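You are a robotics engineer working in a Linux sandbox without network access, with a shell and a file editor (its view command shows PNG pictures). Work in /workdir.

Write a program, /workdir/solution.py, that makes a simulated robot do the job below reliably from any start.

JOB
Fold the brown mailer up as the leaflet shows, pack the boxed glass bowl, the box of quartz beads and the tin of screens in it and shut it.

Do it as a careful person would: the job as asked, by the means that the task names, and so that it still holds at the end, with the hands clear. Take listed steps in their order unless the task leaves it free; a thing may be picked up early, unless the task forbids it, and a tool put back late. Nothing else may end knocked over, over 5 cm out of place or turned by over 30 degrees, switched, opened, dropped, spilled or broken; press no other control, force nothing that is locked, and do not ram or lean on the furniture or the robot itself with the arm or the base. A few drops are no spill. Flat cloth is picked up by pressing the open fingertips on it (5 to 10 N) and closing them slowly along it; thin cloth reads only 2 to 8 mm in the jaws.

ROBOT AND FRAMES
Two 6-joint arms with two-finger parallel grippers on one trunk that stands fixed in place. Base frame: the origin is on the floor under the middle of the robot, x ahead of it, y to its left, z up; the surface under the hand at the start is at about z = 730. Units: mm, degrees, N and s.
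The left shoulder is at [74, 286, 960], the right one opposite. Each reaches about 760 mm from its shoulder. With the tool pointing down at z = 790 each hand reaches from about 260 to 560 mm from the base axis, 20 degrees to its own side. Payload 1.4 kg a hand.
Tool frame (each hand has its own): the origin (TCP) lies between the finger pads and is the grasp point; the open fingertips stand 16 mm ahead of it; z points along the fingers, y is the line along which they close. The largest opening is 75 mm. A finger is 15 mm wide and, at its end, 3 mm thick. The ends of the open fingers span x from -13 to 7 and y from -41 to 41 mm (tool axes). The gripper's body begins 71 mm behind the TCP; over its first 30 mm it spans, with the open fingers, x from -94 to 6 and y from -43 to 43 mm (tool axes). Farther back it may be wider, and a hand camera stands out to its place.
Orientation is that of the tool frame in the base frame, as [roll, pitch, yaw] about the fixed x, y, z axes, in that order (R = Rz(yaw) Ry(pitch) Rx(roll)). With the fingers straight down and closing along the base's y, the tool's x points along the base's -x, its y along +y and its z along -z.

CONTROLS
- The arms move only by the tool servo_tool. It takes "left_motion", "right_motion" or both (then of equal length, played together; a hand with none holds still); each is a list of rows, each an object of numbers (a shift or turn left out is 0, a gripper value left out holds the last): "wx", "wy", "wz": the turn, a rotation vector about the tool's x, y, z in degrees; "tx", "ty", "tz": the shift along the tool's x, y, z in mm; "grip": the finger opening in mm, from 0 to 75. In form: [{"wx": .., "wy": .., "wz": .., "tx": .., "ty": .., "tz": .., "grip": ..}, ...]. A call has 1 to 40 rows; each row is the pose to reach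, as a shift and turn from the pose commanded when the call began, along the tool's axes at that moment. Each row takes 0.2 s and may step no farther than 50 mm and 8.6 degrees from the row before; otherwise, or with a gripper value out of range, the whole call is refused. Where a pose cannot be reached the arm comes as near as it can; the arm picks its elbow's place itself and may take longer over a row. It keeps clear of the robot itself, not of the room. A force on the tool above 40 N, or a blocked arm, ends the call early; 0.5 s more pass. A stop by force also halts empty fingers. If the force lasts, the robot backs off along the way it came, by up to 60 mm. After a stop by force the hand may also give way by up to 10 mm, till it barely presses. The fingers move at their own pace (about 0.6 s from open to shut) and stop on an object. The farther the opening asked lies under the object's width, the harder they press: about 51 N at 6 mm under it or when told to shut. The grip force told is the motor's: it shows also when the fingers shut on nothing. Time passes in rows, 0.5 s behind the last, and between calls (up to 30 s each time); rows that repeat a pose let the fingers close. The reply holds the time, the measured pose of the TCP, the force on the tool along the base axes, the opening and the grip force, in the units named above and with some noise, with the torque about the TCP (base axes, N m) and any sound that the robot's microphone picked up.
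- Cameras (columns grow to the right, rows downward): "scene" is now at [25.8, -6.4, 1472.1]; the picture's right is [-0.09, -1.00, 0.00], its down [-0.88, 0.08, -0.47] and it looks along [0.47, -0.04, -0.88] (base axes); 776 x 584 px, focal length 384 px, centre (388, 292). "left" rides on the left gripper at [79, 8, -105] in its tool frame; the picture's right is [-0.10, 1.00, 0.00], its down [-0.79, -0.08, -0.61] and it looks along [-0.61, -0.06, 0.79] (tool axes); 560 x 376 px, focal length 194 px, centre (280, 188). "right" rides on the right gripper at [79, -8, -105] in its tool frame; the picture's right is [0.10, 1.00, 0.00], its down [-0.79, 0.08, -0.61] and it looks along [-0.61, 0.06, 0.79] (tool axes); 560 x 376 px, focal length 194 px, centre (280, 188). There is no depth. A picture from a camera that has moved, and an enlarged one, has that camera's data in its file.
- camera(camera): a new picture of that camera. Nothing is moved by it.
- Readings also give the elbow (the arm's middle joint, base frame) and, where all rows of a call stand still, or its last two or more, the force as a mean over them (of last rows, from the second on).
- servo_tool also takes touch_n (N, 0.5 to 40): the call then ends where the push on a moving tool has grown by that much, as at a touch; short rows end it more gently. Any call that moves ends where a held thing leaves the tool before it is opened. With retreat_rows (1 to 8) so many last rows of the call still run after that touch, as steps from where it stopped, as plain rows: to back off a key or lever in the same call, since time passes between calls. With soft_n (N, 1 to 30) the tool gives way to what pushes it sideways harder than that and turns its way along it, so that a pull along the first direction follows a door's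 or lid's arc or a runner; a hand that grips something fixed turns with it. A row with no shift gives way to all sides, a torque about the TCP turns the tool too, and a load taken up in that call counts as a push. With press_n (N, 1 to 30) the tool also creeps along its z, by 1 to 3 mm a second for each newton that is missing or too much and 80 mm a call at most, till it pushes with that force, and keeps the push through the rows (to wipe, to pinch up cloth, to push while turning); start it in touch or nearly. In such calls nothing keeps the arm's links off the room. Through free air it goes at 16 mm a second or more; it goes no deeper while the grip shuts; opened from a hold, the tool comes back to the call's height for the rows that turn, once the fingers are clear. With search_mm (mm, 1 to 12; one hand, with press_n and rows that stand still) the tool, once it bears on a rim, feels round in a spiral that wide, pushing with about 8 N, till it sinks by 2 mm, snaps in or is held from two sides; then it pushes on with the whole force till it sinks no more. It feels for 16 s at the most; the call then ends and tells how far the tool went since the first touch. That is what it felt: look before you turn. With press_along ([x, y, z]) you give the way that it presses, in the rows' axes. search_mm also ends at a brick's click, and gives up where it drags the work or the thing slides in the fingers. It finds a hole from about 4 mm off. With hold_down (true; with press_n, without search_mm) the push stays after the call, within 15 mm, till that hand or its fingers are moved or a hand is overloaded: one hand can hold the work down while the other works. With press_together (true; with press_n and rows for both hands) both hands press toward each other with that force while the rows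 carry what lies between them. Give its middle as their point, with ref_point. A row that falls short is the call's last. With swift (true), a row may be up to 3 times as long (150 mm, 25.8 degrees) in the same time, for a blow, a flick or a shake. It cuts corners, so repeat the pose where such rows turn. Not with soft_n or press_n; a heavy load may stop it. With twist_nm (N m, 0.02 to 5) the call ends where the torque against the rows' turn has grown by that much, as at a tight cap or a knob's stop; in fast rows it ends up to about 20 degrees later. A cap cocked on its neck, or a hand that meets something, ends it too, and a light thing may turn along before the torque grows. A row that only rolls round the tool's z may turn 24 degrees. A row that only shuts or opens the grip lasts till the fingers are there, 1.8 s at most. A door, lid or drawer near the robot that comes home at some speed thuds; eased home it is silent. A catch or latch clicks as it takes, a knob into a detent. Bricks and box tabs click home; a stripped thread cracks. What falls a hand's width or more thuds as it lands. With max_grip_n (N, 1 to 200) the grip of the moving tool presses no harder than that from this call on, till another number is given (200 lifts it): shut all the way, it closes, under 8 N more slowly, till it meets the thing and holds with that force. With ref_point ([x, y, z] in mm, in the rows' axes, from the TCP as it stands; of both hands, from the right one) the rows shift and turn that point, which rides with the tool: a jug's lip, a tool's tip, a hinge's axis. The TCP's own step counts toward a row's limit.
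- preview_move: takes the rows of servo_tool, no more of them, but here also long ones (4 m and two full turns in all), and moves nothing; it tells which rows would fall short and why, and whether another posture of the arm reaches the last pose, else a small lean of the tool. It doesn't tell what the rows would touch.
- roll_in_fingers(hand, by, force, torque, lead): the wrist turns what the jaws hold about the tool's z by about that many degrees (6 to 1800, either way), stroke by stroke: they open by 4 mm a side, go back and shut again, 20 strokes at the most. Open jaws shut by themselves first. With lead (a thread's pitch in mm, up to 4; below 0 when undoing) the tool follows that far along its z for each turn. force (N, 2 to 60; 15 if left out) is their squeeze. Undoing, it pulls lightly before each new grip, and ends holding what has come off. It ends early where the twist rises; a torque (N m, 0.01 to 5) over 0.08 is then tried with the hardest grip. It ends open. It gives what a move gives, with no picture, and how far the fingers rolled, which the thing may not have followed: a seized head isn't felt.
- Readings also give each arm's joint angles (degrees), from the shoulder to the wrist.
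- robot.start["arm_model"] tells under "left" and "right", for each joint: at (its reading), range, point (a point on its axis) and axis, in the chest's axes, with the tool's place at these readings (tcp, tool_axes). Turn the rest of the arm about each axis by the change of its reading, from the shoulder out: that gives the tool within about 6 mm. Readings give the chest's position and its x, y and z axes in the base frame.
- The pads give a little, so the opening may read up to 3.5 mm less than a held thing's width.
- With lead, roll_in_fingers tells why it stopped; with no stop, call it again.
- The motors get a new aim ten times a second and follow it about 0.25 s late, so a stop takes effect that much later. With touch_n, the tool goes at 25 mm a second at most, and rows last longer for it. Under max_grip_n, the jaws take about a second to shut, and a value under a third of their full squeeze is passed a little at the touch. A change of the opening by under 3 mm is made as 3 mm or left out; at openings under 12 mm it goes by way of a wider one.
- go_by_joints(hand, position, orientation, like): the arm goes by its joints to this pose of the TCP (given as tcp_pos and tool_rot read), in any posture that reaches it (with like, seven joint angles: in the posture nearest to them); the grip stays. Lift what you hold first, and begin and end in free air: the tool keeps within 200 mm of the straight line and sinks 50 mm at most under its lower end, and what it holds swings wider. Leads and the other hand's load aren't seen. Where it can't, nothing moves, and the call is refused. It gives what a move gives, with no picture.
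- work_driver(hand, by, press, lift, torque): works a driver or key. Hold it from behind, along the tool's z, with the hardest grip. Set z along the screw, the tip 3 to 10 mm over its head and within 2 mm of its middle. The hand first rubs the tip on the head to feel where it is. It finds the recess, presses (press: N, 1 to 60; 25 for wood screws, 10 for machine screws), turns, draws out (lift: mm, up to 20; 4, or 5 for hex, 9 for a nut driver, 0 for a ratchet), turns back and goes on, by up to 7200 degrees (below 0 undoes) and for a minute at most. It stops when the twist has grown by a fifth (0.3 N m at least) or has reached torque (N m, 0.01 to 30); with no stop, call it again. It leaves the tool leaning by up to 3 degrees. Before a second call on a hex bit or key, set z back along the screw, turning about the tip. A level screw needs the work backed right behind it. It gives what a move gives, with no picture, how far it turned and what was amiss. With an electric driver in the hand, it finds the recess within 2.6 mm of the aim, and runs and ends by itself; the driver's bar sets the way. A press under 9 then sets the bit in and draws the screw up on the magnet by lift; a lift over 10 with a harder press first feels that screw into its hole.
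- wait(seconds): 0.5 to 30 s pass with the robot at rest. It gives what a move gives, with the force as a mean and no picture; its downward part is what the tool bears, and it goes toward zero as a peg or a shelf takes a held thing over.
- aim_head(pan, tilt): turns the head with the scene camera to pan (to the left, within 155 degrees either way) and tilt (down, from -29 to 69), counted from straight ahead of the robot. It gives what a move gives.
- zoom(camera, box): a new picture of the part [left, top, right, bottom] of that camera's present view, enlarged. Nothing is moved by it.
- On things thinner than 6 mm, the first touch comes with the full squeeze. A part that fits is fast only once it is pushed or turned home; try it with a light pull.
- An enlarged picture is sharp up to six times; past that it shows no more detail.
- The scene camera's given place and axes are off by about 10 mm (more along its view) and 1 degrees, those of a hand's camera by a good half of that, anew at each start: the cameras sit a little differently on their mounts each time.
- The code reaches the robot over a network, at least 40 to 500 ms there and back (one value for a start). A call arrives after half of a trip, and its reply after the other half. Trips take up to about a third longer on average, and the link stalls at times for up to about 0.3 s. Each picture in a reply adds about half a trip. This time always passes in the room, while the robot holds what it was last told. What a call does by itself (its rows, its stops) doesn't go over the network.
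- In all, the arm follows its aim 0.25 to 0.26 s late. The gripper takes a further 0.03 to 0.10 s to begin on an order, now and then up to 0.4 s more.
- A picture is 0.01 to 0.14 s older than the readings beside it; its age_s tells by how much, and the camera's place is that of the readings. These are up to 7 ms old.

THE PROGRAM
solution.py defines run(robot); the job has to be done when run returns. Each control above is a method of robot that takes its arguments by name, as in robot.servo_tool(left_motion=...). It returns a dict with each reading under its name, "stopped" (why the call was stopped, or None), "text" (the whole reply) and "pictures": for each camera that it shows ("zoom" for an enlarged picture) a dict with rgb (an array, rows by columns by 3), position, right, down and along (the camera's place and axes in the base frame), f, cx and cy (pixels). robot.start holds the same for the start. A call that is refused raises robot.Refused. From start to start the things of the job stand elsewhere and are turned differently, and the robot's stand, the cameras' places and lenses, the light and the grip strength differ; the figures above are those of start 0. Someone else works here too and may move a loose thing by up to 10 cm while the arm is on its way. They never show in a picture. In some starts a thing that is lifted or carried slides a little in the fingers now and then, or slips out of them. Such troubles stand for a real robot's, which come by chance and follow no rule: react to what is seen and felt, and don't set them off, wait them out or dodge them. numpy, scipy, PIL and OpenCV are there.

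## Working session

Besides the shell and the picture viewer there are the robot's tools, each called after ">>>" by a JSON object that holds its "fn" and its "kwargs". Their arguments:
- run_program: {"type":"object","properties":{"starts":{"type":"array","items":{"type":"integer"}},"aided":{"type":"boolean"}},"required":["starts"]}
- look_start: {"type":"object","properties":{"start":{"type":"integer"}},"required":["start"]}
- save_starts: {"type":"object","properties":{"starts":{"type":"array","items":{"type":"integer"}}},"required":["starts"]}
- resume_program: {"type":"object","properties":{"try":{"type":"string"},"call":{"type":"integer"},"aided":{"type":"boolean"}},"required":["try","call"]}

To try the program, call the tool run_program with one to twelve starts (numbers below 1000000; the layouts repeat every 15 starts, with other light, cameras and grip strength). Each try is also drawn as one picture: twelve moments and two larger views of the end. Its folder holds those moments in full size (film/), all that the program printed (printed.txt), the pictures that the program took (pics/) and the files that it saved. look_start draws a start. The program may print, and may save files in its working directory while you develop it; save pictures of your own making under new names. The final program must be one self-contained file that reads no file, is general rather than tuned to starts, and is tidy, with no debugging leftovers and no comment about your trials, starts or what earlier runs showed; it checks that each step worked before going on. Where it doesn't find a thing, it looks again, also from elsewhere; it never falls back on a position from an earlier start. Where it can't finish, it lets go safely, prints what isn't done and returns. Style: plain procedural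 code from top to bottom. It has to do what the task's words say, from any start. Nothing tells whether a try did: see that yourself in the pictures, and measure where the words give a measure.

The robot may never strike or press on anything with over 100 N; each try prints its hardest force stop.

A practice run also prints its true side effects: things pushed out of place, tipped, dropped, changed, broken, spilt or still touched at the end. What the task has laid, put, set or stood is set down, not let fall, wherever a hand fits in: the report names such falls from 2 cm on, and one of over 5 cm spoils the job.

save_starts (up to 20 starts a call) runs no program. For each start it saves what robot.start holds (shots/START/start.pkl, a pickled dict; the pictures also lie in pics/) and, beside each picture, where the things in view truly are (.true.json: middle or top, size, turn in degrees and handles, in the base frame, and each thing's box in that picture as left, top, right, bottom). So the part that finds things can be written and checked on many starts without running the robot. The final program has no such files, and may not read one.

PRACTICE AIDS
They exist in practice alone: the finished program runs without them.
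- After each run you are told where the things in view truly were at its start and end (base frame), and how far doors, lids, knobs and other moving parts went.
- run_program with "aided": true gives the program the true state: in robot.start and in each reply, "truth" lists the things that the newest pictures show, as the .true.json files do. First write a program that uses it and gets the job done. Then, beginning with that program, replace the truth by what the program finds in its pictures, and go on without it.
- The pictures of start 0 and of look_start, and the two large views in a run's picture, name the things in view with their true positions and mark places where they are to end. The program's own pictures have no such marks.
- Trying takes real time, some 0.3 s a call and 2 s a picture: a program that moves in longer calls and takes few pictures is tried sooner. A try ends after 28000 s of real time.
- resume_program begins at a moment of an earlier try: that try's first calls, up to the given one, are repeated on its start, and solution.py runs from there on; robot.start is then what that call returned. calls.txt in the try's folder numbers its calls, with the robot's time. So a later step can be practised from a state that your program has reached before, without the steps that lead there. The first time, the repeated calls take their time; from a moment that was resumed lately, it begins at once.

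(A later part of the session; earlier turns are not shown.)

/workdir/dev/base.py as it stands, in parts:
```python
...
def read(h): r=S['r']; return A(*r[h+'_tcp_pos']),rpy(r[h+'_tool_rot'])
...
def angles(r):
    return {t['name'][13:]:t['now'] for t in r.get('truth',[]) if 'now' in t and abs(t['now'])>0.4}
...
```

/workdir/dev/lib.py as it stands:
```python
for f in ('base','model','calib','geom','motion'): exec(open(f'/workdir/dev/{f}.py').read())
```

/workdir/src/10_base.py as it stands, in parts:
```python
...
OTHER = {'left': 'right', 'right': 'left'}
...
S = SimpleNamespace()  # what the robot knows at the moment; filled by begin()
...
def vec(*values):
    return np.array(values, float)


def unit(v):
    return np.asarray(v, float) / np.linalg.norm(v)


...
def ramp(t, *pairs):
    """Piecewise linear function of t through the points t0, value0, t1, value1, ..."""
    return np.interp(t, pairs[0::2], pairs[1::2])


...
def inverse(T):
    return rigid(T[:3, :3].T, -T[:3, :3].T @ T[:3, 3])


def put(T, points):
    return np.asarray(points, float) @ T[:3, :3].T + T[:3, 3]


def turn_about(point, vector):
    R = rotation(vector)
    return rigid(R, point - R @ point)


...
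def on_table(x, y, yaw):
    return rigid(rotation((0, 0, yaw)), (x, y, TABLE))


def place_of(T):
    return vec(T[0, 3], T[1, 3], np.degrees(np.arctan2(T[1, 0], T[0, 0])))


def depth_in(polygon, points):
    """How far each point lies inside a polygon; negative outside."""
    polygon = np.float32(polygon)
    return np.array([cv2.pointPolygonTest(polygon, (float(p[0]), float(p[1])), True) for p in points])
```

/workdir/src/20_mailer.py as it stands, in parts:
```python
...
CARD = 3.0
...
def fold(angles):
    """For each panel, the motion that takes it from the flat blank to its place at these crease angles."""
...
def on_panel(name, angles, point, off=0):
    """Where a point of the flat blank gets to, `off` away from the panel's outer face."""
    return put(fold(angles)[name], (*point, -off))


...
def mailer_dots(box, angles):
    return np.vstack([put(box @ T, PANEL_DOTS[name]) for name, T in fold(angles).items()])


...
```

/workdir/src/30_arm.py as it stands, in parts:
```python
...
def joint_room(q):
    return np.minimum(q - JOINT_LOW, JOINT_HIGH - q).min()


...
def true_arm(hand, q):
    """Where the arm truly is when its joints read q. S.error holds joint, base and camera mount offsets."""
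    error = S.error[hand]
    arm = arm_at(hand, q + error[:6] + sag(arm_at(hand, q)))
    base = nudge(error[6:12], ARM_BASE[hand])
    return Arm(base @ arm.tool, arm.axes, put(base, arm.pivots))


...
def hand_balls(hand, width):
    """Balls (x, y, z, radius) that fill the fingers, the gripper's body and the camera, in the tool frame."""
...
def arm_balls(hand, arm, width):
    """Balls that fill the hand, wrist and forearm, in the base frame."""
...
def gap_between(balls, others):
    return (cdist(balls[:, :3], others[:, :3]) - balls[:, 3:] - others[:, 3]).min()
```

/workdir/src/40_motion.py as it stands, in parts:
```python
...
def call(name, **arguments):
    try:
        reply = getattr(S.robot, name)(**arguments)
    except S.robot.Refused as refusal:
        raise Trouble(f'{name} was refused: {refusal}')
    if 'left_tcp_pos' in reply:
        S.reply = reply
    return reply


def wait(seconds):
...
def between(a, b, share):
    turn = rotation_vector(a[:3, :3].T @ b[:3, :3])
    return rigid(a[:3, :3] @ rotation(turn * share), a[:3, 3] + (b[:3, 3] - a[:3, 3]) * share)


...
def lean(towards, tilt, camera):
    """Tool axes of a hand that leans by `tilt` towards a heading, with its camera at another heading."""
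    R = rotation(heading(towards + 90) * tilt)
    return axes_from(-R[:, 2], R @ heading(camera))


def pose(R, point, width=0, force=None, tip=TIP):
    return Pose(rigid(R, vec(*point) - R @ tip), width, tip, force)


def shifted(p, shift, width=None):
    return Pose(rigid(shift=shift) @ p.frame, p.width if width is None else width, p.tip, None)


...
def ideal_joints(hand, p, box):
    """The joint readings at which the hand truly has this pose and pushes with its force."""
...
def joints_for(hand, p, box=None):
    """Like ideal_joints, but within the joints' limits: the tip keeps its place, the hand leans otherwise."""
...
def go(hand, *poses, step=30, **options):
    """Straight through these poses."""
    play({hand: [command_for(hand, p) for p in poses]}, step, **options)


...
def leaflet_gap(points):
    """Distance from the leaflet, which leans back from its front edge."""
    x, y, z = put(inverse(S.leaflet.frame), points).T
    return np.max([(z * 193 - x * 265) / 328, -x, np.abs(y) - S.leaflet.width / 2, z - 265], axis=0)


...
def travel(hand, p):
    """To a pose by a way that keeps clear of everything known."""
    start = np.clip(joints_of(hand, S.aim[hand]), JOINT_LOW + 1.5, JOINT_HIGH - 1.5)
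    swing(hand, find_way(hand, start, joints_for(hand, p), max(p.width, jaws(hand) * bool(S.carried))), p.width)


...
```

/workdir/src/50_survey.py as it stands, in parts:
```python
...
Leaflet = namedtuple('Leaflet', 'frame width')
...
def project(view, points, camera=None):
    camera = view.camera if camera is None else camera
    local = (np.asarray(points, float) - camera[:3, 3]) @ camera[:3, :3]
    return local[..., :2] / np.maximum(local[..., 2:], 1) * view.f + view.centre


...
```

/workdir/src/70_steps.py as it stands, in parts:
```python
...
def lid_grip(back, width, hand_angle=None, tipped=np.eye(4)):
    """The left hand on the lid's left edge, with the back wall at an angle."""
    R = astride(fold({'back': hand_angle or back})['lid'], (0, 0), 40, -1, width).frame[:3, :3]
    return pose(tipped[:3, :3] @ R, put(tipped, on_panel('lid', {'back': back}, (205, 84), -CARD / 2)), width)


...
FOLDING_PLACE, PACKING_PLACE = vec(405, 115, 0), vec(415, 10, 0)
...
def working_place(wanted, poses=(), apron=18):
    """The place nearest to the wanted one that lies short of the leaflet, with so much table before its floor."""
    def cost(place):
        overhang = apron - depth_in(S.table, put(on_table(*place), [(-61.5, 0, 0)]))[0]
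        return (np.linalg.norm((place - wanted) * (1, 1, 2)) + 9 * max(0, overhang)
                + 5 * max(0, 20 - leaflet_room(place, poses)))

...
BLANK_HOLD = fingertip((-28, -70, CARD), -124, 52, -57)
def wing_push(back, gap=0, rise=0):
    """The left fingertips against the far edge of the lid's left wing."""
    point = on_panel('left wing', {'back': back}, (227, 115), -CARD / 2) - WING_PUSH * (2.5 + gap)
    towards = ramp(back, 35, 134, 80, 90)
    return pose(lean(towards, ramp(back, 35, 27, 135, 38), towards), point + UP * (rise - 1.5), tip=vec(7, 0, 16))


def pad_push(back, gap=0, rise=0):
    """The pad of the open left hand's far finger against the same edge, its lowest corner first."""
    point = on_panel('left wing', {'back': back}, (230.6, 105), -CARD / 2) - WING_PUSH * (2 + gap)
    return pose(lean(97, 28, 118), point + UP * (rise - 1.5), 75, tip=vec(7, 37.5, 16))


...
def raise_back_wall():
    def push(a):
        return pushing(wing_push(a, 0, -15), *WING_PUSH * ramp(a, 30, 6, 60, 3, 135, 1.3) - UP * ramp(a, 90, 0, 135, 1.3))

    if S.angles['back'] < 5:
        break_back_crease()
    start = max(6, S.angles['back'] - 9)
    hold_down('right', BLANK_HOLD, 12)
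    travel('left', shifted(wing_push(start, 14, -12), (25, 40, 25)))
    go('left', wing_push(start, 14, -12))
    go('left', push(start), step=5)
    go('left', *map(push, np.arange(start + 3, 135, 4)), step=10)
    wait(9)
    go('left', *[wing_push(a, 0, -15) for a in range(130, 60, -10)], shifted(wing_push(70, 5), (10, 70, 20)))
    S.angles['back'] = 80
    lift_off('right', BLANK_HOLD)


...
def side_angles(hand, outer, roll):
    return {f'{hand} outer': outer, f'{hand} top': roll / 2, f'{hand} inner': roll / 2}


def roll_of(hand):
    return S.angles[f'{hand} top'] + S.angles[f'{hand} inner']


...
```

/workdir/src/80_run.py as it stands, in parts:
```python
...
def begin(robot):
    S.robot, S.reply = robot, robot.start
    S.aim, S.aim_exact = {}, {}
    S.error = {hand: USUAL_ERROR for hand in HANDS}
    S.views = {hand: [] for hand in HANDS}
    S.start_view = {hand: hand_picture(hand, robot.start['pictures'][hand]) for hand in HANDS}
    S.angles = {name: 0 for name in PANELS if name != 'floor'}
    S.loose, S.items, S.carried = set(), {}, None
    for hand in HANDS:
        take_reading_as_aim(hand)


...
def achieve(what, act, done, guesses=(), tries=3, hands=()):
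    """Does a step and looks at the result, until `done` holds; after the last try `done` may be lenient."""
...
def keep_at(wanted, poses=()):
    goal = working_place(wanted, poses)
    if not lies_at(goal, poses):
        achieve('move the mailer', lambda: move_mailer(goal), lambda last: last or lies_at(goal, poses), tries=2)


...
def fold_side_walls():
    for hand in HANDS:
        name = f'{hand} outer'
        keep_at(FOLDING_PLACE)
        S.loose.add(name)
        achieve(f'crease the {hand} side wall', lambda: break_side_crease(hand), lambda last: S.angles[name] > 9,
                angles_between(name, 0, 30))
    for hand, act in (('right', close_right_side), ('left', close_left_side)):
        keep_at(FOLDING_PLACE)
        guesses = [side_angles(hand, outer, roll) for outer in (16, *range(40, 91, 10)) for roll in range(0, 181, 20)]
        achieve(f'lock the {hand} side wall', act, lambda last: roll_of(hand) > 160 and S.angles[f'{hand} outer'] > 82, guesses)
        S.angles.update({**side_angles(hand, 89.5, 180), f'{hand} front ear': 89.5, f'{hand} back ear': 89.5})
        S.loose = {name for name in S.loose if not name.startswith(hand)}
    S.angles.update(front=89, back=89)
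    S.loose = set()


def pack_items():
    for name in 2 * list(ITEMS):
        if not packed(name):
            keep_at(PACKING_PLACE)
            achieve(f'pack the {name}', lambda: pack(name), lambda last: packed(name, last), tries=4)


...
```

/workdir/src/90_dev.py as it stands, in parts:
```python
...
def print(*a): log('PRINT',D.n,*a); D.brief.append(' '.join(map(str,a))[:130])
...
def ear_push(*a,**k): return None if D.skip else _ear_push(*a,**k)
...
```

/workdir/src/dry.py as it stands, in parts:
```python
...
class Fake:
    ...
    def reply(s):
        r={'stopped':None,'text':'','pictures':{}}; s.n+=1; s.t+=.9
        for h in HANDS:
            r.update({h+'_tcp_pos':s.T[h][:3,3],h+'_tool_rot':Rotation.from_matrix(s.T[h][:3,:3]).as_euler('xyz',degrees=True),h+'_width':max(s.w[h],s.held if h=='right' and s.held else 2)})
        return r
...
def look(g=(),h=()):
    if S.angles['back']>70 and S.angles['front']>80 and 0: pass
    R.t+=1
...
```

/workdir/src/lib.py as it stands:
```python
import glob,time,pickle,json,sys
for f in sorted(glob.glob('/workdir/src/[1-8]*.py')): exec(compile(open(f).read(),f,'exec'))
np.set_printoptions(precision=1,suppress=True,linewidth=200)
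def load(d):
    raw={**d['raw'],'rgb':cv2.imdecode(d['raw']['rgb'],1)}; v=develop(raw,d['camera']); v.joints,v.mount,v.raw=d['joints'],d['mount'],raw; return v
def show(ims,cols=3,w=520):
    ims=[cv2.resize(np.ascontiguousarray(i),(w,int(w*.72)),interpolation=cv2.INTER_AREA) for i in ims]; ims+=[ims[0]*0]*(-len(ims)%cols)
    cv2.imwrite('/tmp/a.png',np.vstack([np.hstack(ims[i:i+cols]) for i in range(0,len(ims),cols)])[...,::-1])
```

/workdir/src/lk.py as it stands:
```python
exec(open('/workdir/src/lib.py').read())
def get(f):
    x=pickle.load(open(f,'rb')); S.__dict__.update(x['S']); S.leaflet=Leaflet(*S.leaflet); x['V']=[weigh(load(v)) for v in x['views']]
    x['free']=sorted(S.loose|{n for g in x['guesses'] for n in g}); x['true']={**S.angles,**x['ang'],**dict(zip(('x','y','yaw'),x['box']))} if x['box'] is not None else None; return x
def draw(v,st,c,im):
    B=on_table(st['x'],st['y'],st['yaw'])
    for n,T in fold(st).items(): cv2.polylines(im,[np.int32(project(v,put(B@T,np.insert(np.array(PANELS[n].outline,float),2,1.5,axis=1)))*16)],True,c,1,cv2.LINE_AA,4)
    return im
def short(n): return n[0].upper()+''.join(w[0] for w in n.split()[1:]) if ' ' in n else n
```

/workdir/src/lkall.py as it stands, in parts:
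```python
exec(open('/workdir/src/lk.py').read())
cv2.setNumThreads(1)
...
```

```bash
cd /workdir; for s in 30 31 32 33 34 35 36 39 40 41 43 44; do echo "$s $(grep -h 'prise_lid:1360.*back' runs/090_start$s/log.txt | grep -o 'back=.*' | tr '\n' ' ') | $(grep -h 'raise_back_wall:138[789]' runs/090_start$s/log.txt | sed 's/.* e //; s/w0.0//' | tr -s ' ' | tr '\n' '|')"; done; echo; grep -h "prise_lid:1356" runs/090_start*/log.txt | sed 's/.* e //; s/w7[0-9.]*//' | tr -s ' ' | tr '\n' '|'
```

```text
30 back=9 lid=-2   | [-1 0 -2] F [ 9 -1 -2] |[6 1 0] F [3 4 1] box[387 128 10] |[-3 1 -1] F [4 1 0] Lw=4 back=131 lid=8 box[384 129 12] |
31 back=8 Lw=1 lid=-2   | [-2 -1 -2] F [10 1 -1] |[4 1 0] F [12 4 -1] |[-4 0 -2] F [2 0 1] back=131 Lw=3 lid=8 box[365 156 7] |
32 back=9 Lw=1 lid=-2   | [-1 -1 -3] F [ 7 0 -3] |[ 5 1 -1] F [13 3 -2] |[-3 0 -2] F [4 0 1] back=130 Lw=3 lid=8 box[382 199 20] |
33 back=8 Lw=1 lid=-2 ROOM-14  | [21 13 17] F [-8 6 15] |[ 3 11 -2] F [10 5 0] box[396 182 8] |[-3 3 -2] F [4 1 1] back=129 Lw=29 lid=8 |
34 back=8 lid=-2   | [-2 -1 -2] F [ 4 0 -1] |[5 1 0] F [11 3 0] |[-2 1 -1] F [5 1 1] Lw=4 back=130 lid=8 box[362 193 23] |
35 back=8 Lw=1 lid=-2   | [-2 -2 -1] F [ 8 -2 -1] |[2 1 0] F [11 4 0] |[-2 1 -1] F [ 3 -2 -1] back=128 Lw=4 lid=8 box[356 110 16] |
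36 back=8   | [-1 0 -3] F [ 8 0 -2] |[ 5 0 -1] F [9 4 0] |[-3 0 -1] F [4 0 1] lid=8 Lw=3 back=130 box[344 149 6] |
39 back=7 Lw=1 lid=-2   | [-1 -1 -4] F [10 1 -2] |[ 1 0 -1] F [2 4 0] |[-3 1 -1] F [ 3 -1 1] back=132 Lw=4 lid=8 box[379 186 11] |
40 back=8 lid=-2   | [-2 1 -1] F [10 -1 -3] |[ 4 1 -1] F [13 3 -1] |[-2 1 -1] F [4 1 0] Lw=4 back=131 lid=8 box[411 150 18] |
41 back=7 Lw=0 lid=-2   | [-1 0 0] F [10 1 -3] |[-1 0 -2] F [11 3 0] |[-5 2 -2] F [ 0 -1 1] back=131 Lw=5 lid=8 box[371 159 1] |
43 back=8 lid=-2   | [-2 1 -1] F [ 5 -1 -1] |[3 2 0] F [5 7 0] |[-2 0 -1] F [ 3 -1 1] Lw=5 back=132 lid=8 |
44 back=8 lid=-2   | [ 0 -1 2] F [0 1 2] |[ 4 1 -1] F [ 7 5 -1] |[-3 -1 -1] F [ 5 -1 0] Lw=4 back=132 lid=8 |

[-26 -5 -6] F [ 8 0 -1] back=4 |[-11 -1 -5] F [10 2 0] Lw=8 back=30 lid=12 |[-27 -7 -6] F [ 8 0 -1] back=2 |[-5 -1 -3] F [10 3 0] back=28 Lw=6 lid=13 |[-27 -7 -6] F [ 6 0 -1] back=4 |[-10 -2 -5] F [10 2 0] back=30 Lw=7 lid=12 |[-28 -7 -5] F [10 0 -1] back=2 |[-6 -1 -4] F [11 4 1] back=28 Lw=7 lid=13 |[-27 -6 -6] F [ 4 0 -1] back=3 |[-7 0 -4] F [9 3 0] Lw=7 back=29 lid=12 |[-28 -5 -6] F [6 0 0] |[-19 -5 -3] F [ 4 -1 0] back=4 lid=-2 |[-9 -1 -4] F [12 2 -1] back=29 Lw=8 lid=12 |[-26 -6 -6] F [7 0 1] back=3 |[-5 -2 -3] F [12 2 1] lid=12 Lw=6 back=28 |[-30 -7 -6] F [9 1 0] box[380 185 10] |[-4 -2 -5] F [10 3 0] back=26 Lw=6 lid=13 |[-27 -6 -5] F [ 7 -1 -2] back=2 |[-6 -1 -3] F [12 3 1] Lw=7 back=27 lid=13 |[-30 -6 -5] F [10 1 -1] box[374 158 1] |[-29 -7 -5] F [ 7 0 -1] lid=-2 box[372 158 1] |[-33 -7 -6] F [8 0 0] |[-7 -3 -5] F [11 3 0] back=25 Lw=7 lid=13 |[-27 -5 -5] F [ 5 -1 0] back=2 |[-6 1 -3] F [10 1 0] Lw=7 back=27 lid=13 |[-26 -5 -7] F [ 2 0 -1] back=4 |[-10 -2 -4] F [ 9 -1 -2] Lw=7 back=30 lid=12 |
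```

```bash
cd /workdir; grep -nE "^ *(189|190|191|192)\b" runs/090_start33/calls.txt | cut -c1-420; ls runs/090_start33/film runs/090_start33/pics 2>/dev/null | head -30 | tr '\n' ' '; sed -n '/STEP.*slide the blank/,/STEP.*raise the back/p' runs/090_start34/log.txt | cut -c1-260 | tr -s ' ' | head -30
```

```text
189:189 392.1 s servo_tool
190:190 393.7 s servo_tool
191:191 394.7 s servo_tool
192:192 397.1 s servo_tool
runs/090_start33/film: 00_0s.png 01_35s.png 02_84s.png 03_126s.png 04_184s.png 05_290s.png 06_406s.png 07_626s.png 08_734s.png 09_859s.png 10_1067s.png 11_1215s.png  runs/090_start33/pics: 000_left.json 000_left.png 000_right.json 000_right.png 000_scene.json 000_scene.png 007_scene.json 007_scene.png 008_zoom.json 008_zoom.png 009_zoom.json 009_zoom.png 013_left.json 013_left.png 017_left.json STEP 118 slide the blank within reach clock 256 real 390 cpu 18 [431.5 264.8 60.1]
TRY 1 slide the blank within reach
121 slide_blank:1302 l [-20 50 3] e [ 1 0 -1] F [ 1 -1 15] w75.0 
123 slide_blank:1310 l [-20 50 38] e [-1 1 -1] F [ 1 -1 -3] w75.0 box[391 267 59] 
LOOK 5 126 ok e [-0.5 -0.5 -0.1] 0s 
TRY 2 slide the blank within reach
129 slide_blank:1302 l [20 0 3] e [-2 3 -1] F [-1 -1 15] w74.8 
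131 slide_blank:1310 l [20 0 38] e [ 0 0 -2] F [-1 -1 -3] w74.8 box[365 200 58] 
 ! 132 left hand out of reach, approached as far as the arm can: row 13 (row 13: the arm would meet the robot's body;
LOOK 6 135 ok e [ 0.2 -0.1 0.4] 0s 
TRY 3 slide the blank within reach
137 slide_blank:1302 l [93 60 3] e [-2 1 0] F [ 0 -3 10] w0.0 
139 slide_blank:1302 r [ -95 -122 3] e [-2 2 -2] F [ 6 0 10] w0.0 
141 slide_blank:1310 l [93 60 38] e [-1 -1 -2] F [ 0 -1 -2] w0.0 box[366 191 21] 
142 slide_blank:1310 r [ -95 -122 38] e [-1 0 -3] F [-1 1 -1] w0.0 
LOOK 7 145 ok e [-0.2 0.1 0.3] 0s 
CALIB 160 [12, 7] [365. 191.7 21.3] [372. 189. 20.9] 1s
CALIB 176 [12, 12] [365.9 191.6 21.4] [372. 189. 21.] 2s
STEP 177 raise the back wall clock 438 real 667 cpu 48 [365.9 191.6 21.4]
```

```bash
cd /workdir; cat > /tmp/v.py <<'E'
exec(open('/workdir/src/lib.py').read())
for s in (33,40,32):
    c=pickle.load(open(f'/workdir/runs/090_start{s}/at raise the back wall.pkl','rb')); S.__dict__.update(c['S']); S.leaflet=Leaflet(*S.leaflet)
    S.angles['back']=8; S.angles['lid']=-2; tree=cKDTree(mailer_dots(S.box,S.angles))
    a,b=shifted(wing_push(6,14,-12),(25,40,25)),wing_push(6,14,-12)
    qr=joints_for('right',BLANK_HOLD); others=arm_balls('right',true_arm('right',qr),0)
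    print(s,joints_for('left',pad_push(0,14,45)).round())
    for t in (0,.25,.5,.75,1):
        p=a._replace(frame=between(a.frame,b.frame,t)); q=joints_for('left',p); B=arm_balls('left',true_arm('left',q),0)
        d=tree.query(B[:,:3])[0]-B[:,3]-1.5
        print('  ',t,q.round(),'card',d.min().round(1),'other',gap_between(B,others).round(),'table',(B[:,2]-B[:,3]).min().round()-730)
E
python3 /tmp/v.py
```

```text
33 [  6.  74.  28.  72. -27.  57.]
   0 [ 12.  77.  28.  58. -21.  42.] card 50.5 other 266.0 table 31.0
   0.25 [ 11.  73.  36.  53. -21.  41.] card 39.7 other 267.0 table 25.0
   0.5 [ 10.  71.  43.  49. -20.  40.] card 29.0 other 266.0 table 19.0
   0.75 [  9.  69.  49.  45. -20.  39.] card 18.2 other 265.0 table 13.0
   1 [  8.  67.  53.  42. -20.  38.] card 7.4 other 263.0 table 6.0
40 [  5.  70.  38.  62. -29.  49.]
   0 [ 11.  68.  46.  43. -20.  37.] card 50.6 other 315.0 table 31.0
   0.25 [ 10.  66.  50.  40. -19.  36.] card 39.7 other 315.0 table 25.0
   0.5 [  8.  65.  54.  37. -19.  35.] card 29.0 other 312.0 table 19.0
   0.75 [  7.  64.  58.  35. -18.  34.] card 18.2 other 305.0 table 13.0
   1 [  6.  64.  61.  32. -18.  33.] card 7.4 other 292.0 table 6.0
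32 [ 10.  62.  53.  57. -26.  57.]
   0 [ 15.  62.  57.  40. -18.  45.] card 50.6 other 302.0 table 31.0
   0.25 [ 14.  61.  61.  37. -17.  43.] card 39.7 other 299.0 table 25.0
   0.5 [ 13.  60.  65.  34. -17.  42.] card 29.0 other 297.0 table 19.0
   0.75 [ 12.  59.  68.  31. -17.  41.] card 18.2 other 293.0 table 13.0
   1 [ 11.  58.  71.  28. -16.  40.] card 7.4 other 288.0 table 6.0
```

```bash
cd /workdir; cat > /tmp/v.py <<'E'
exec(open('/workdir/src/lib.py').read())
c=pickle.load(open(f'/workdir/runs/090_start33/at crease the front wall.pkl','rb')); S.__dict__.update(c['S']); S.leaflet=Leaflet(*S.leaflet)
print(S.table.round(), working_place(FOLDING_PLACE,apron=50), working_place(FOLDING_PLACE), working_place(PACKING_PLACE))
for x in (405,430,445,455):
  for yaw in (0,-12):
    B=on_table(x,115,yaw); print(x,yaw,[ (b,round(joint_room(ideal_joints('left',lid_grip(b,0),B)))) for b in (76,84,93)],ideal_joints('left',lid_grip(76,0),B).round(), round(joint_room(ideal_joints('left',lid_grip(70,0,tipped=turn_about(vec(-61.5, 0, CARD / 2), (0, -50, 0))),B))))
E
python3 /tmp/v.py; grep -h "ROOM" runs/090_start31/log.txt runs/090_start32/log.txt runs/090_start33/log.txt | cut -c1-140 | tr -s ' ' | awk '{print $1,$2,$NF}' | tr '\n' '|'; grep -h -B1 -A14 "TRY 1 move the mailer" runs/090_start31/log.txt | cut -c1-140 | tr -s ' ' | head -40
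```

```text
[[ 344.  547.]
 [ 347. -341.]
 [ 899. -339.]
 [ 896.  549.]] [455. 115. -12.] [425. 115.   0.] [430.  10.   0.]
405 0 [(76, -1), (84, 16), (93, 32)] [  6.  62.  51.  89. -40. -84.] 41
405 -12 [(76, -25), (84, -5), (93, 15)] [  3.  82.   2. 113. -37. -75.] 38
430 0 [(76, -13), (84, 10), (93, 28)] [  6.  74.  26. 101. -40. -85.] 40
430 -12 [(76, -36), (84, -20), (93, 9)] [  2.  82. -10. 112. -37. -75.] 38
445 0 [(76, -19), (84, 7), (93, 26)] [  6.  81.   7. 107. -40. -85.] 39
445 -12 [(76, -44), (84, -24), (93, 5)] [  2.  82. -18. 112. -37. -75.] 38
455 0 [(76, -24), (84, 3), (93, 24)] [  6.  81.   2. 107. -40. -85.] 38
455 -12 [(76, -49), (84, -29), (93, 1)] [  2.  82. -23. 112. -37. -75.] 38
199 take_lid:1181 ROOM1|200 take_lid:1182 ROOM1|203 leave_lid:1189 ROOM-22|208 take_lid:1181 ROOM-21|209 take_lid:1182 ROOM-21|212 leave_lid:1189 ROOM-22|418 take_tuck:1205 ROOM-5|419 take_tuck:1206 ROOM-5|432 leave_tuck:1212 ROOM-5|265 break_side_crease:1486 ROOM-13|179 prise_lid:1360 ROOM-14|184 prise_lid:1360 ROOM-14|210 break_front_crease:1405 ROOM-35|212 break_front_crease:1407 ROOM0|216 break_front_crease:1410 ROOM-39|217 leave_lid:1188 ROOM-39|218 leave_lid:1189 ROOM-57|223 take_lid:1181 ROOM-65|224 take_lid:1182 ROOM-65|227 leave_lid:1189 ROOM-6|292 break_side_crease:1486 ROOM-15|324 take_lid:1181 ROOM1|325 take_lid:1182 ROOM1|491 shut_lid:1785 ROOM1|STEP 197 move the mailer clock 468 real 732 cpu 31 [391.5 115. -2.4]
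TRY 1 move the mailer
199 take_lid:1181 l [100 84 140] e [-1 1 0] F [-2 0 0] w50.0 ROOM1
200 take_lid:1182 l [ 96 84 141] e [0 0 0] F [7 2 1] w2.1 box[389 114 -2] ROOM1
202 leave_lid:1188 l [ 96 84 141] e [-1 1 0] F [ 3 2 -1] w45.1 box[397 108 -9] 
203 leave_lid:1189 l [ 96 154 161] e [ 1 -2 4] F [-6 -4 0] w45.1 ROOM-22
LOOK 9 206 ok e [ 0.4 0.4 -0.2] front=89-1 back=74+1 Lfe=-18+0 Rfe=-18+0 1s 
TRY 2 move the mailer
208 take_lid:1181 l [ 98 84 140] e [1 0 3] F [-9 -2 2] w49.8 ROOM-21
209 take_lid:1182 l [ 96 84 141] e [ 1 -3 4] F [6 1 0] w2.1 back=72 Lw=1 lid=3 box[403 94 -1]t1 ROOM-21
211 leave_lid:1188 l [ 96 84 141] e [ 0 -1 0] F [-4 -1 0] w45.1 back=74 Lw=-1 lid=1 box[400 104 -8] 
212 leave_lid:1189 l [ 96 154 161] e [ 3 -3 5] F [-6 -4 0] w45.1 ROOM-22
LOOK 10 215 ok e [1.1 0.3 0.1] front=89-2 back=74+2 Lfe=-18-0 Rfe=-18-0 1s 
STEP 215 fold the right ears in clock 514 real 782 cpu 34 [401. 103.5 -8.2]
TRY 1 fold the right ears in
217 hold_down:1152 l [-10 20 3] e [0 2 1] F [-2 1 3] w0.0 
--
STEP 318 move the mailer clock 791 real 1261 cpu 44 [396.5 105.5 -6.6]
TRY 1 move the mailer
320 take_lid:1181 l [ 61 84 145] e [-2 1 -1] F [ 3 2 -1] w50.2 
321 take_lid:1182 l [ 61 84 145] e [1 1 1] F [5 2 3] w2.1 box[399 105 -6] 
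323 leave_lid:1188 l [ 61 84 145] e [1 0 1] F [1 0 0] w45.1 box[405 109 0] 
324 leave_lid:1189 l [ 61 154 165] e [-1 0 2] F [-6 -3 1] w45.1 
LOOK 16 327 ok e [0.6 0.3 0. ] front=88-0 back=90+1 Lfe=86+0 Lbe=81+0 Lo=14-0 1s 
STEP 327 lock the left side wall clock 815 real 1302 cpu 45 [405.5 108.5 -0.2]
TRY 1 lock the left side wall
329 close_left_side:1570 r [-28 -95 28] e [ 0 -1 2] F [-1 0 2] w30.0 
330 close_left_side:1571 r [-28 -95 28] e [ 0 -1 2] F [0 0 2] w8.6 
331 close_left_side:1572 r [-28 -95 28] e [-1 -2 0] F [-1 -1 13] w8.6 
333 roll_side_wall:1518 l [-10 218 17] e [-1 4 -2] F [ 3 6 -2] w0.0 
334 roll_side_wall:1519 l [-28 105 117] e [-1 -3 0] F [ 3 2 -2] w9.9 Li=4 Lt=4 Lfe=89 Lo=86 
335 roll_side_wall:1525 l [-28 71 26] e [ 0 -1 1] F [-1 -1 4] w29.8 Li=53 Lt=99 Lo=90 Lbe=90 
336 seat_side_wall:1533 l [-28 95 32] e [ 0 1 -1] F [ 0 -1 -1] w8.4 Li=110 Lt=70 
--
STEP 350 move the mailer clock 875 real 1450 cpu 47 [407. 109.5 -0.9]
TRY 1 move the mailer
352 take_lid:1181 l [ 64 84 145] e [-2 2 -1] F [ 6 2 -1] w49.6 
353 take_lid:1182 l [ 64 84 145] e [1 1 1] F [6 2 1] w2.1 Lw=1 box[410 110 -1] 
355 leave_lid:1188 l [ 64 84 145] e [0 0 0] F [0 1 1] w45.1 lid=-0 box[397 11 -7] 
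356 leave_lid:1189 l [ 64 154 165] e [-1 -1 4] F [-5 -2 1] w45.1 
```

```bash
cd /workdir; python3 - <<'E'
import re
def sub(p,a,b):
    s=open(p).read(); assert s.count(a)==1,(p,a,s.count(a)); open(p,'w').write(s.replace(a,b))
sub('src/40_motion.py',"""        S.reply = reply
    return reply
""","""        S.reply = reply
    S.clicks += str(reply.get('heard', '')).count('click')
    return reply
""")
sub('src/80_run.py',"S.loose, S.items, S.carried = set(), {}, None","S.loose, S.items, S.carried, S.clicks = set(), {}, None, 0")
sub('src/70_steps.py',"depth_in(S.table, put(on_table(*place), [(-61.5, 0, 0)]))[0]","depth_in(S.table, [place - (61.5, 0, 0)])[0]")
sub('src/70_steps.py',"""    travel('left', shifted(wing_push(start, 14, -12), (25, 40, 25)))
    go('left', wing_push(start, 14, -12))
""","""    travel('left', shifted(wing_push(start, 14, -12), (10, 40, 25)))
    go('left', wing_push(start, 14, -12), step=12)
""")
E
grep -rn "heard" --include=*.py dev src | cut -c1-160 | head -5; grep -rh "heard" runs/08*/printed.txt runs/07*/printed.txt runs/06*/printed.txt 2>/dev/null | head -3 | cut -c1-200; cat src/dry.py | cut -c1-220
```

```text
dev/ev.py:7:    print(i+1,n[:5],[k[0]+str(len(v)) for k,v in kw.items() if k.endswith('motion')],r.get('left_width'),r.get('right_width'),r.get('left_gripper_fo
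src/40_motion.py:14:    S.clicks += str(reply.get('heard', '')).count('click')
40 l [-27.  66. 110.] F [-1.  1.  2.] innerL=14 topL=26 box[386, 121, 731],3,0 heard: click, click
down l [-25.  96.  25.] F [-2. -1.  9.] front=88 innerL=99 topL=82 box[386, 122, 731],3,0 heard: click, click
open r [-26. -98.  21.] F [-0. -0.  2.] front=88 lid=5 box[387, 122, 732],3,0 heard: click, click
# dry run with an ideal robot: python3 src/dry.py 0 1 2
exec(open('/workdir/src/lib.py').read())
import traceback
class Refused(Exception): pass
class Fake:
    Refused=Refused
    def __init__(s,start):
        s.T={h:rigid(Rotation.from_euler('xyz',start[h+'_tool_rot'],degrees=True).as_matrix(),start[h+'_tcp_pos']) for h in HANDS}
        s.w={h:75 for h in HANDS}; s.held=0; s.start=start; s.t=0; s.n=0; s.low={}
    def reply(s):
        r={'stopped':None,'text':'','pictures':{}}; s.n+=1; s.t+=.9
        for h in HANDS:
            r.update({h+'_tcp_pos':s.T[h][:3,3],h+'_tool_rot':Rotation.from_matrix(s.T[h][:3,:3]).as_euler('xyz',degrees=True),h+'_width':max(s.w[h],s.held if h=='right' and s.held else 2)})
        return r
    def note(s,k,v):
        w=[f.name for f in traceback.extract_stack() if f.filename.endswith('70_steps.py') and f.name!='<lambda>']; w='/'.join(w[:1]+w[-1:][:len(w)-1]) or 'run'
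        tr=any(f.name=='travel' for f in traceback.extract_stack())
        k=(w+('T' if tr else ''),k)
        if k not in s.low or v<s.low[k]: s.low[k]=v
    def servo_tool(s,**kw):
        T0=dict(s.T); n=len(kw.get('left_motion') or kw.get('right_motion')); assert 1<=n<=40; s.t+=.2*n
        if kw.get('max_grip_n')==25: s.held=38
        if kw.get('max_grip_n')==200: s.held=0
        for i in range(n):
            for h in HANDS:
                if h+'_motion' in kw:
                    d=kw[h+'_motion'][i]; T=T0[h]@rigid(rotation([d['wx'],d['wy'],d['wz']]),[d['tx'],d['ty'],d['tz']]); c=inverse(s.T[h])@T
                    assert np.linalg.norm(c[:3,3])<=50 and np.linalg.norm(rotation_vector(c[:3,:3]))<=8.6 and 0<=d['grip']<=75,(h,d)
                    s.T[h]=T; s.w[h]=d['grip']; s.note(h[0]+':room',joint_room(joints_of(h,T))+9)
            if (i%3==0 or i==n-1) and hasattr(S,'leaflet'):
                bl={h:arm_balls(h,true_arm(h,joints_of(h,s.T[h])),s.w[h]) for h in HANDS}
                s.note('gap',gap_between(*[b[b[:,3]>6.5] for b in bl.values()])-12)
                for h,c in bl.items():
                    if h+'_motion' in kw:
                        s.note(h[0]+':leaf',(leaflet_gap(c[:,:3])-c[:,3]).min()-5)
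                        s.note(h[0]+':body',(np.hypot(np.maximum(c[:,0]-150,0),np.maximum(c[:,2]-893,0))-c[:,3]).min()-5)
                        its=[item_dots(n_,p) for n_,p in S.items.items() if n_!=S.carried and not in_mailer(n_) and n_!=s.picking]
                        if its: s.note(h[0]+':item',(cdist(c[:,:3],np.vstack(its)).min(1)-c[:,3]).min()-5)
        if hasattr(S,'leaflet'):
            md=mailer_dots(S.box,S.angles)[::3]; s.note('box:leaf',leaflet_gap(md).min()+3)
            its=[item_dots(n_,p)*(1,1,0) for n_,p in S.items.items() if n_!=S.carried and not in_mailer(n_)]
            if its: s.note('box:item',cdist(md[md[:,2]<760]*(1,1,0),np.vstack(its)).min()-5)
        return s.reply()
    picking=None
    def wait(s,seconds): s.t+=seconds; return s.reply()
    def go_by_joints(s,hand,position,orientation): s.T[hand]=rigid(Rotation.from_euler('xyz',orientation,degrees=True).as_matrix(),position); return s.reply()
def survey():
    for hand in HANDS: swing(hand,[read_joints(hand),joints_of(hand,parked(hand))],0); renew_aim(hand)
    p=R.start['pictures']['scene']; S.table=find_table(develop(p,given_camera(p))); m=TR['brown mailer']; S.box=on_table(*m['centre'][:2],m['yaw']+90)
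    x,y=LEAF[k]; S.leaflet=Leaflet(on_table(x,y-210,0),420)
    S.items={n:vec(*TR[n]['centre'][:2],TR[n]['yaw']) if n in TR else print('  no',n) or vec(430+70*i,S.table[:,1].min()+130,30) for i,n in enumerate(ITEMS)}
def table_view(): pass
def item_in(view,name,near=None): return S.items[name]
def find_item(name):
    S.scene_error=np.eye(4); S.overview=SimpleNamespace(given=rigid(shift=(25,0,1472)))
    for h in HANDS:
        if hides(h,vec(*S.items[name][:2],745)): park(h); V and print("   park",h,name)
    return S.items[name]
def hand_view(hand): wait(.5); return SimpleNamespace(joints=read_joints(hand))
def camera_from_blank(v): return 1
def fit_errors(): pass
def miss_of(h,p): return np.zeros(3)
def look(g=(),h=()):
    if S.angles['back']>70 and S.angles['front']>80 and 0: pass
    R.t+=1
_pick=pick_up
def pick_up(n): R.picking=n; return _pick(n)
_ach=achieve
def achieve(what,act,*a,**k):
    t,c,b=R.t,time.time(),place_of(S.box); inside=[n for n in ITEMS if in_mailer(n)]; B=S.box
    _ach(what,act,*a,**k); R.picking=None
    if V or 'move' in what: print(f'  {what}: {R.t-t:.0f}s cpu {time.time()-c:.0f}',place_of(S.box),*[p for n,p in S.items.items() if n in what])
_carry=carry
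def carry(*a):
    inside=[n for n in ITEMS if in_mailer(n)]; B=S.box; _carry(*a)
    for n in inside: S.items[n]=place_of(S.box@inverse(B)@on_table(*S.items[n]))
LEAF=[(553,-75),(485,-65),(582,10),(662,70),(594,98),(610,-134),(578,-82),(538,98),(554,-146),(586,18),(638,-34),(602,-122),(546,34),(550,-74),(562,-58)]
V='v' in sys.argv
FORCE=[vec(*map(float,a[2:].split(','))) for a in sys.argv if a.startswith('w=')]
if FORCE:
    FOLDING_PLACE=FORCE[0]
for k in [int(a) for a in sys.argv[1:] if a.isdigit()]:
    st=pickle.load(open(f'/workdir/shots/{k}/start.pkl','rb')); TR={}
    for c in ('left','right','scene'): TR.update({t['name']:t for t in json.load(open(f'/workdir/shots/{k}/pics/000_{c}.true.json'))['things']})
    S.__dict__.clear(); R=Fake(st); c=time.time(); print('== layout',k)
    try: run(R)
    except Exception: print(*traceback.format_exc().split('\n')[-5:])
    print(f' {R.t:.0f}s {R.n} calls cpu {time.time()-c:.0f}','; '.join(f'{w} {k}={v:.0f}' for (w,k),v in R.low.items() if v<(16 if 'leaf' in k or 'body' in k else 6) and 'T' not in w))
```

```bash
cd /workdir; python3 - <<'E'
def sub(p,a,b):
    s=open(p).read(); assert s.count(a)==1,(p,a,s.count(a)); open(p,'w').write(s.replace(a,b))
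sub('src/40_motion.py',"str(reply.get('heard', '')).count('click')","reply['text'].count('click')")
s=open('src/80_run.py').read()
a=s.index("    for hand, act in (('right', close_right_side)"); b=s.index("def pack_items")
s=s[:a]+'''    for hand, act in (('right', close_right_side), ('left', close_left_side)):
        keep_at(FOLDING_PLACE)
        S.clicks = 0  # each of the wall's two tabs clicks as it goes into its slot
        achieve(f'lock the {hand} side wall', act,
                lambda last: S.angles[f'{hand} outer'] > 82 and (S.clicks >= 2 or roll_of(hand) > 160),
                [side_angles(hand, outer, roll) for outer in (16, *range(40, 91, 10)) for roll in range(0, 181, 20)])
        S.angles.update({**side_angles(hand, 89.5, 180), f'{hand} front ear': 89.5, f'{hand} back ear': 89.5})
        S.angles.update(front=89, back=89)
        S.loose = {name for name in S.loose if name.startswith(OTHER[hand])}
        look()


'''+s[b:]
open('src/80_run.py','w').write(s)
E
python3 src/dry.py 1 v | cut -c1-900; python3 src/dry.py 1 w=401,103,-8 | tail -1 | cut -c1-900;  grep -h "LOOK\|STEP" runs/090_start31/log.txt | cut -c1-75 | tr -s ' ' | grep STEP | cut -d' ' -f2-7,13-
```

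```text
== layout 1
  set the tin of screens aside: 28s cpu 1 [407. 173.   4.] [ 425. -260.  150.]
   park right boxed glass bowl
  set the boxed glass bowl aside: 32s cpu 1 [407. 173.   4.] [ 395. -370.    0.]
  slide the blank within reach: 23s cpu 1 [360. 150.   4.]
  raise the back wall: 86s cpu 1 [360. 150.   4.]
  crease the front wall: 60s cpu 1 [405. 115.   0.]
  raise the front wall: 54s cpu 1 [405. 115.   0.]
  move the mailer: 23s cpu 0 [400. 115. -12.]
  fold the right ears in: 59s cpu 1 [400. 115. -12.]
  move the mailer: 23s cpu 0 [405. 115.   0.]
  fold the left ears in: 57s cpu 1 [405. 115.   0.]
  crease the left side wall: 44s cpu 0 [405. 115.   0.]
  crease the right side wall: 44s cpu 0 [405. 115.   0.]
  lock the right side wall: 78s cpu 1 [405. 115.   0.]
  lock the left side wall: 62s cpu 1 [405. 115.   0.]
  move the mailer: 25s cpu 0 [405.  10.  -4.]
   park right tin of screens
  pack the tin of screens: 37s cpu 1 [405.  10.  -4.] [400.   10.3 176. ]
  pack the boxed glass bowl: 32s cpu 1 [405.  10.  -4.] [396.7 -37.5  -4. ]
  pack the box of quartz beads: 33s cpu 1 [405.  10.  -4.] [403.4  58.2 176. ]
  fold the left wing: 65s cpu 0 [405.  10.  -4.]
  fold the right wing: 65s cpu 0 [405.  10.  -4.]
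  fold the tuck flap: 46s cpu 0 [405.  10.  -4.]
  shut the lid: 43s cpu 0 [405.  10.  -4.]
The mailer is folded, packed and shut.
 1176s 388 calls cpu 21 raise_back_wall/hold_down r:body=16; fold_ears gap=-0; break_side_crease/hold_down r:leaf=14; break_side_crease/lift_off r:leaf=15; fold_tuck r:body=6
 1155s 381 calls cpu 21 raise_back_wall/hold_down r:body=16; raise_front_wall gap=6; raise_front_wall r:body=8; fold_ears gap=-0; fold_tuck r:body=6
55 set the tin of screens cpu 14 [401.2 165.5
72 set the boxed glass bowl cpu 15 [401.7 165
91 slide the blank within reach 17 [401.7 165.5
131 raise the back wall clock [370.5 153.4 4.1]
162 crease the front wall clock [366.5 156.4 7.1
182 raise the front wall clock [390. 116.5 -3.5]
197 move the mailer clock 468 115. -2.4]
215 fold the right ears in 34 [401. 103.5 -8.
235 fold the left ears in 36 [400.5 103.5 -8.2
255 crease the left side wall 38 [402. 99.5 
272 crease the right side wall 40 [400. 102.5 
289 lock the right side wall 41 [398. 102.5 
318 move the mailer clock 791 105.5 -6.6]
327 lock the left side wall 45 [405.5 108.5 -
350 move the mailer clock 875 109.5 -0.9]
359 pack the tin of screens 48 [396. 12. -
378 pack the boxed glass bowl 50 [396. 12.5 
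396 pack the box of quartz cpu 53 [395. 11.
416 fold the left wing clock [394. 12.5 -7.5]
435 fold the right wing clock [396.5 8. -4.7
454 fold the tuck flap clock [397. 10. -4.2]
468 shut the lid clock 1181 10. -4.2]
```

```bash
cd /workdir; cat > /tmp/v.py <<'E'
exec(open('/workdir/src/lk.py').read())
ims=[]
for i in range(4,19):
    x=pickle.load(open(f'/workdir/runs/090_start31/look{i:02d}.pkl','rb')); S.__dict__.update(x['S']); S.leaflet=Leaflet(*S.leaflet); v=load(x['views'][0])
    g=np.mgrid[110:-60:-.5,90:-110:-.5].transpose(1,2,0); P=put(S.leaflet.frame,np.insert(g+(0,S.leaflet.width/2),2,0,axis=-1).reshape(-1,3)).reshape(*g.shape[:2],3)
    px=project(v,P).astype('f4'); im=cv2.remap(v.raw['rgb'],px[...,0],px[...,1],cv2.INTER_LINEAR); cv2.drawMarker(im,(180,220),(255,0,0)); cv2.putText(im,f"{i} {(x['what'] or '')[:26]}",(3,16),0,.55,(255,255,0),2); ims.append(im)
show(ims,5,290)
E
python3 /tmp/v.py
```

```text
(no output)
```

View /tmp/a.png

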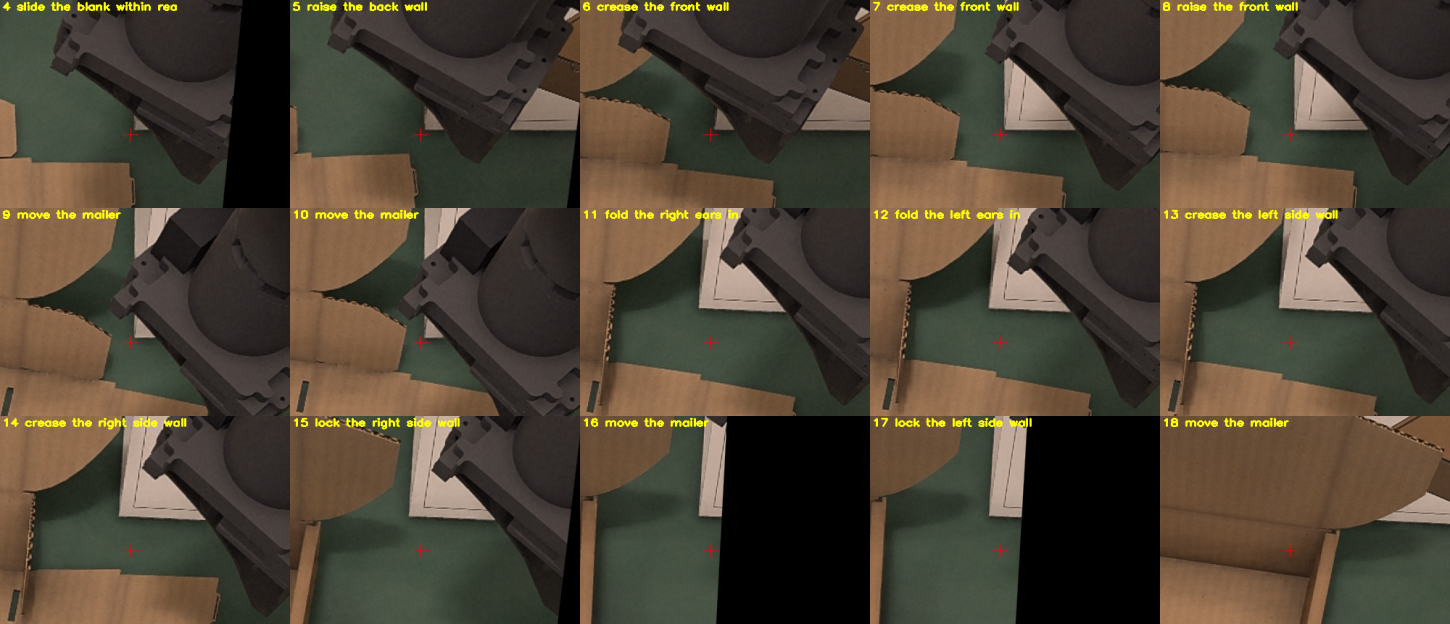

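```bash
cd /workdir; grep -h -A16 "STEP.*fold the right ears" runs/090_start31/log.txt | cut -c1-150 | tr -s ' '; cat > /tmp/v.py <<'E'
exec(open('/workdir/src/lib.py').read())
for k in (1,3):
  for t in json.load(open(f'/workdir/shots/{k}/pics/000_scene.true.json'))['things']:
    if 'leaf' in t['name']: print(t)
c=pickle.load(open(f'/workdir/runs/090_start31/at fold the right ears in.pkl','rb')); S.__dict__.update(c['S']); S.leaflet=Leaflet(*S.leaflet)
print(place_of(S.leaflet.frame),S.leaflet.width,c['D']['T0'].round(2)[:2,3])
def g(p):
    B=arm_balls('right',true_arm('right',joints_for('right',p)),0); d=leaflet_gap(B[:,:3])-B[:,3]; i=d.argmin(); return round(d[i]),i-len(B),put(inverse(S.leaflet.frame),B[i,:3]).round().tolist(),B[i,3]
for w in ('front','back'):
    print(w,'appr',g(shifted(ear_push('right',w,0,15),(0,-60,50))),g(ear_push('right',w,0,15)))
    for a in (0,30,60,100,145): print(a,g(ear_push('right',w,a,0,2)))
    print('out',g(shifted(ear_push('right',w,55,7),(0,-70,50))))
E
python3 /tmp/v.py
```

```text
STEP 215 fold the right ears in clock 514 real 782 cpu 34 [401. 103.5 -8.2]
TRY 1 fold the right ears in
217 hold_down:1152 l [-10 20 3] e [0 2 1] F [-2 1 3] w0.0 
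218 hold_down:1153 l [-10 20 3] e [-3 2 -1] F [ 0 1 16] w0.0 
220 fold_ears:1460 r [ -96 -133 13] e [-2 0 1] F [-1 -2 4] w0.0 Rfe=-15 
221 fold_ears:1461 r [-35 -64 15] e [-6 2 2] F [ 3 0 -1] w0.0 Rfe=148 front=83 
223 fold_ears:1463 r [ -32 -130 16] e [-1 -1 -2] F [ 2 1 -4] w0.0 Rfe=87 
224 fold_ears:1464 r [ -32 -200 66] e [ 1 0 -1] F [ 4 2 -4] w0.0 
226 fold_ears:1460 r [ 84 -142 13] e [0 0 3] F [-6 -3 3] w0.0 
227 fold_ears:1461 r [ 39 -64 21] e [4 2 4] F [-1 -2 4] w0.0 Rbe=146 back=66 
229 fold_ears:1463 r [ 36 -130 23] e [0 0 1] F [-3 -1 2] w0.0 Rbe=85 
230 fold_ears:1464 r [ 36 -200 73] e [ 0 0 -2] F [ 5 1 -4] w0.0 
231 lift_off:1157 l [-10 20 10] e [ 0 1 -1] F [ 0 0 -3] w0.0 
232 lift_off:1158 l [-10 20 70] e [ 0 2 -1] F [ 1 0 -3] w0.0 
LOOK 11 235 ok e [0.6 0.3 0.1] front=83-0 back=66+2 Lfe=-18-0 Rfe=87-1 Rbe=85-1 1s 
STEP 235 fold the left ears in clock 571 real 848 cpu 36 [400.5 103.5 -8.2]
TRY 1 fold the left ears in
{'name': 'mailer leaflet', 'centre': [580.0, -273.0, 863.0], 'size': [420.0, 193.0, 265.0], 'yaw': -88.0, 'tilt': 0, 'foot_top_z': [730.0, 995.0], 'box': [422, 113, 635, 243]}
[ 473.8 -281.1    1.8] 420 [-6.5 -5.9]
front appr (178, np.int64(-319), [-172.0, 202.0, 69.0], np.float64(1.4571428571428569)) (150, np.int64(-235), [-152.0, 245.0, 54.0], np.float64(4.541666666666666))
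0 (131, np.int64(-267), [-134.0, 249.0, 41.0], np.float64(2.8714285714285714))
30 (111, np.int64(-281), [-113.0, 254.0, 37.0], np.float64(2.4785714285714286))
60 (95, np.int64(-309), [-97.0, 275.0, 30.0], np.float64(1.7714285714285711))
100 (91, np.int64(-293), [-93.0, 300.0, 31.0], np.float64(2.0857142857142854))
145 (106, np.int64(-38), [-85.0, 257.0, 78.0], np.float64(9.0))
out (139, np.int64(-311), [-129.0, 190.0, 63.0], np.float64(1.4571428571428569))
back appr (33, np.int64(-74), [55.0, 96.0, 147.0], np.float64(9.0)) (-5, np.int64(-74), [66.0, 155.0, 97.0], np.float64(9.0))
0 (9, np.int64(-74), [47.0, 160.0, 95.0], np.float64(9.0))
30 (47, np.int64(-319), [-41.0, 248.0, 26.0], np.float64(1.4571428571428569))
60 (57, np.int64(-311), [-56.0, 262.0, 23.0], np.float64(1.4571428571428569))
100 (65, np.int64(-253), [-54.0, 278.0, 39.0], np.float64(2.8714285714285714))
145 (55, np.int64(-17), [-51.0, 161.0, 48.0], np.float64(14.0))
out (89, np.int64(-311), [-61.0, 178.0, 70.0], np.float64(1.4571428571428569))
```

```bash
cd /workdir; cat > /tmp/v.py <<'E'
exec(open('/workdir/src/lib.py').read())
c=pickle.load(open(f'/workdir/runs/090_start31/at fold the right ears in.pkl','rb')); S.__dict__.update(c['S']); S.leaflet=Leaflet(*S.leaflet)
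S.box=on_table(398,110,0); S.angles.update({'right front ear':87,'back':73,'front':84})
def P(a,gap,tw,ti,ca,s=-1):
    name='right back ear'; angles={**S.angles,name:a}; normal=fold(angles)[name][:3,2]
    point = on_panel(name, angles, (75, s * ramp(a, 0, 142, 130, 136)), 3)
    return pose(lean(s*tw,ti,s*ca),point-gap*unit(normal*(1,1,0))),angles
for tw,ti,ca in [(95,55,140),(95,55,120),(95,55,100),(95,55,85),(105,55,100),(105,50,90),(110,55,110),(100,52,95),(105,55,120)]:
    o=[]
    for a,gap in ((0,10),(0,0),(30,0)):
        p,an=P(a,gap,tw,ti,ca); q=ideal_joints('right',p,S.box); B=arm_balls('right',true_arm('right',q),0); hb=hand_balls('right',0)
        d=cKDTree(mailer_dots(S.box,an)).query(B[:,:3])[0]-B[:,3]-1.5; far=np.r_[hb[:,2]<0,np.ones(len(B)-len(hb),bool)]
        o.append((round(joint_room(q)),round((leaflet_gap(B[:,:3])-B[:,3]).min()),round(d[far].min()),round((B[far,2]-B[far,3]).min()-730)))
    print(tw,ti,ca,'(room,leaf,card,table)',o)
E
python3 /tmp/v.py
```

```text
95 55 140 (room,leaf,card,table) [(37, -25, 4, 12), (37, -16, -1, 12), (38, 6, 3, 19)]
95 55 120 (room,leaf,card,table) [(37, -3, 4, 2), (38, 5, -3, 2), (39, 27, 1, 8)]
95 55 100 (room,leaf,card,table) [(38, -8, -2, 0), (38, 1, -3, 0), (39, 22, -3, 6)]
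95 55 85 (room,leaf,card,table) [(38, -24, -3, 1), (39, -16, -3, 1), (40, 6, -2, 8)]
105 55 100 (room,leaf,card,table) [(45, 4, -3, 1), (45, 12, -2, 1), (47, 30, -2, 8)]
105 50 90 (room,leaf,card,table) [(49, 2, -4, 17), (50, 10, -2, 17), (51, 30, -2, 23)]
110 55 110 (room,leaf,card,table) [(49, 9, -4, 1), (49, 14, -2, 1), (51, 31, -2, 7)]
100 52 95 (room,leaf,card,table) [(44, -3, -4, 9), (44, 5, -2, 9), (45, 27, -2, 16)]
105 55 120 (room,leaf,card,table) [(44, 7, -1, -1), (45, 13, -2, -1), (46, 31, -2, 6)]
```

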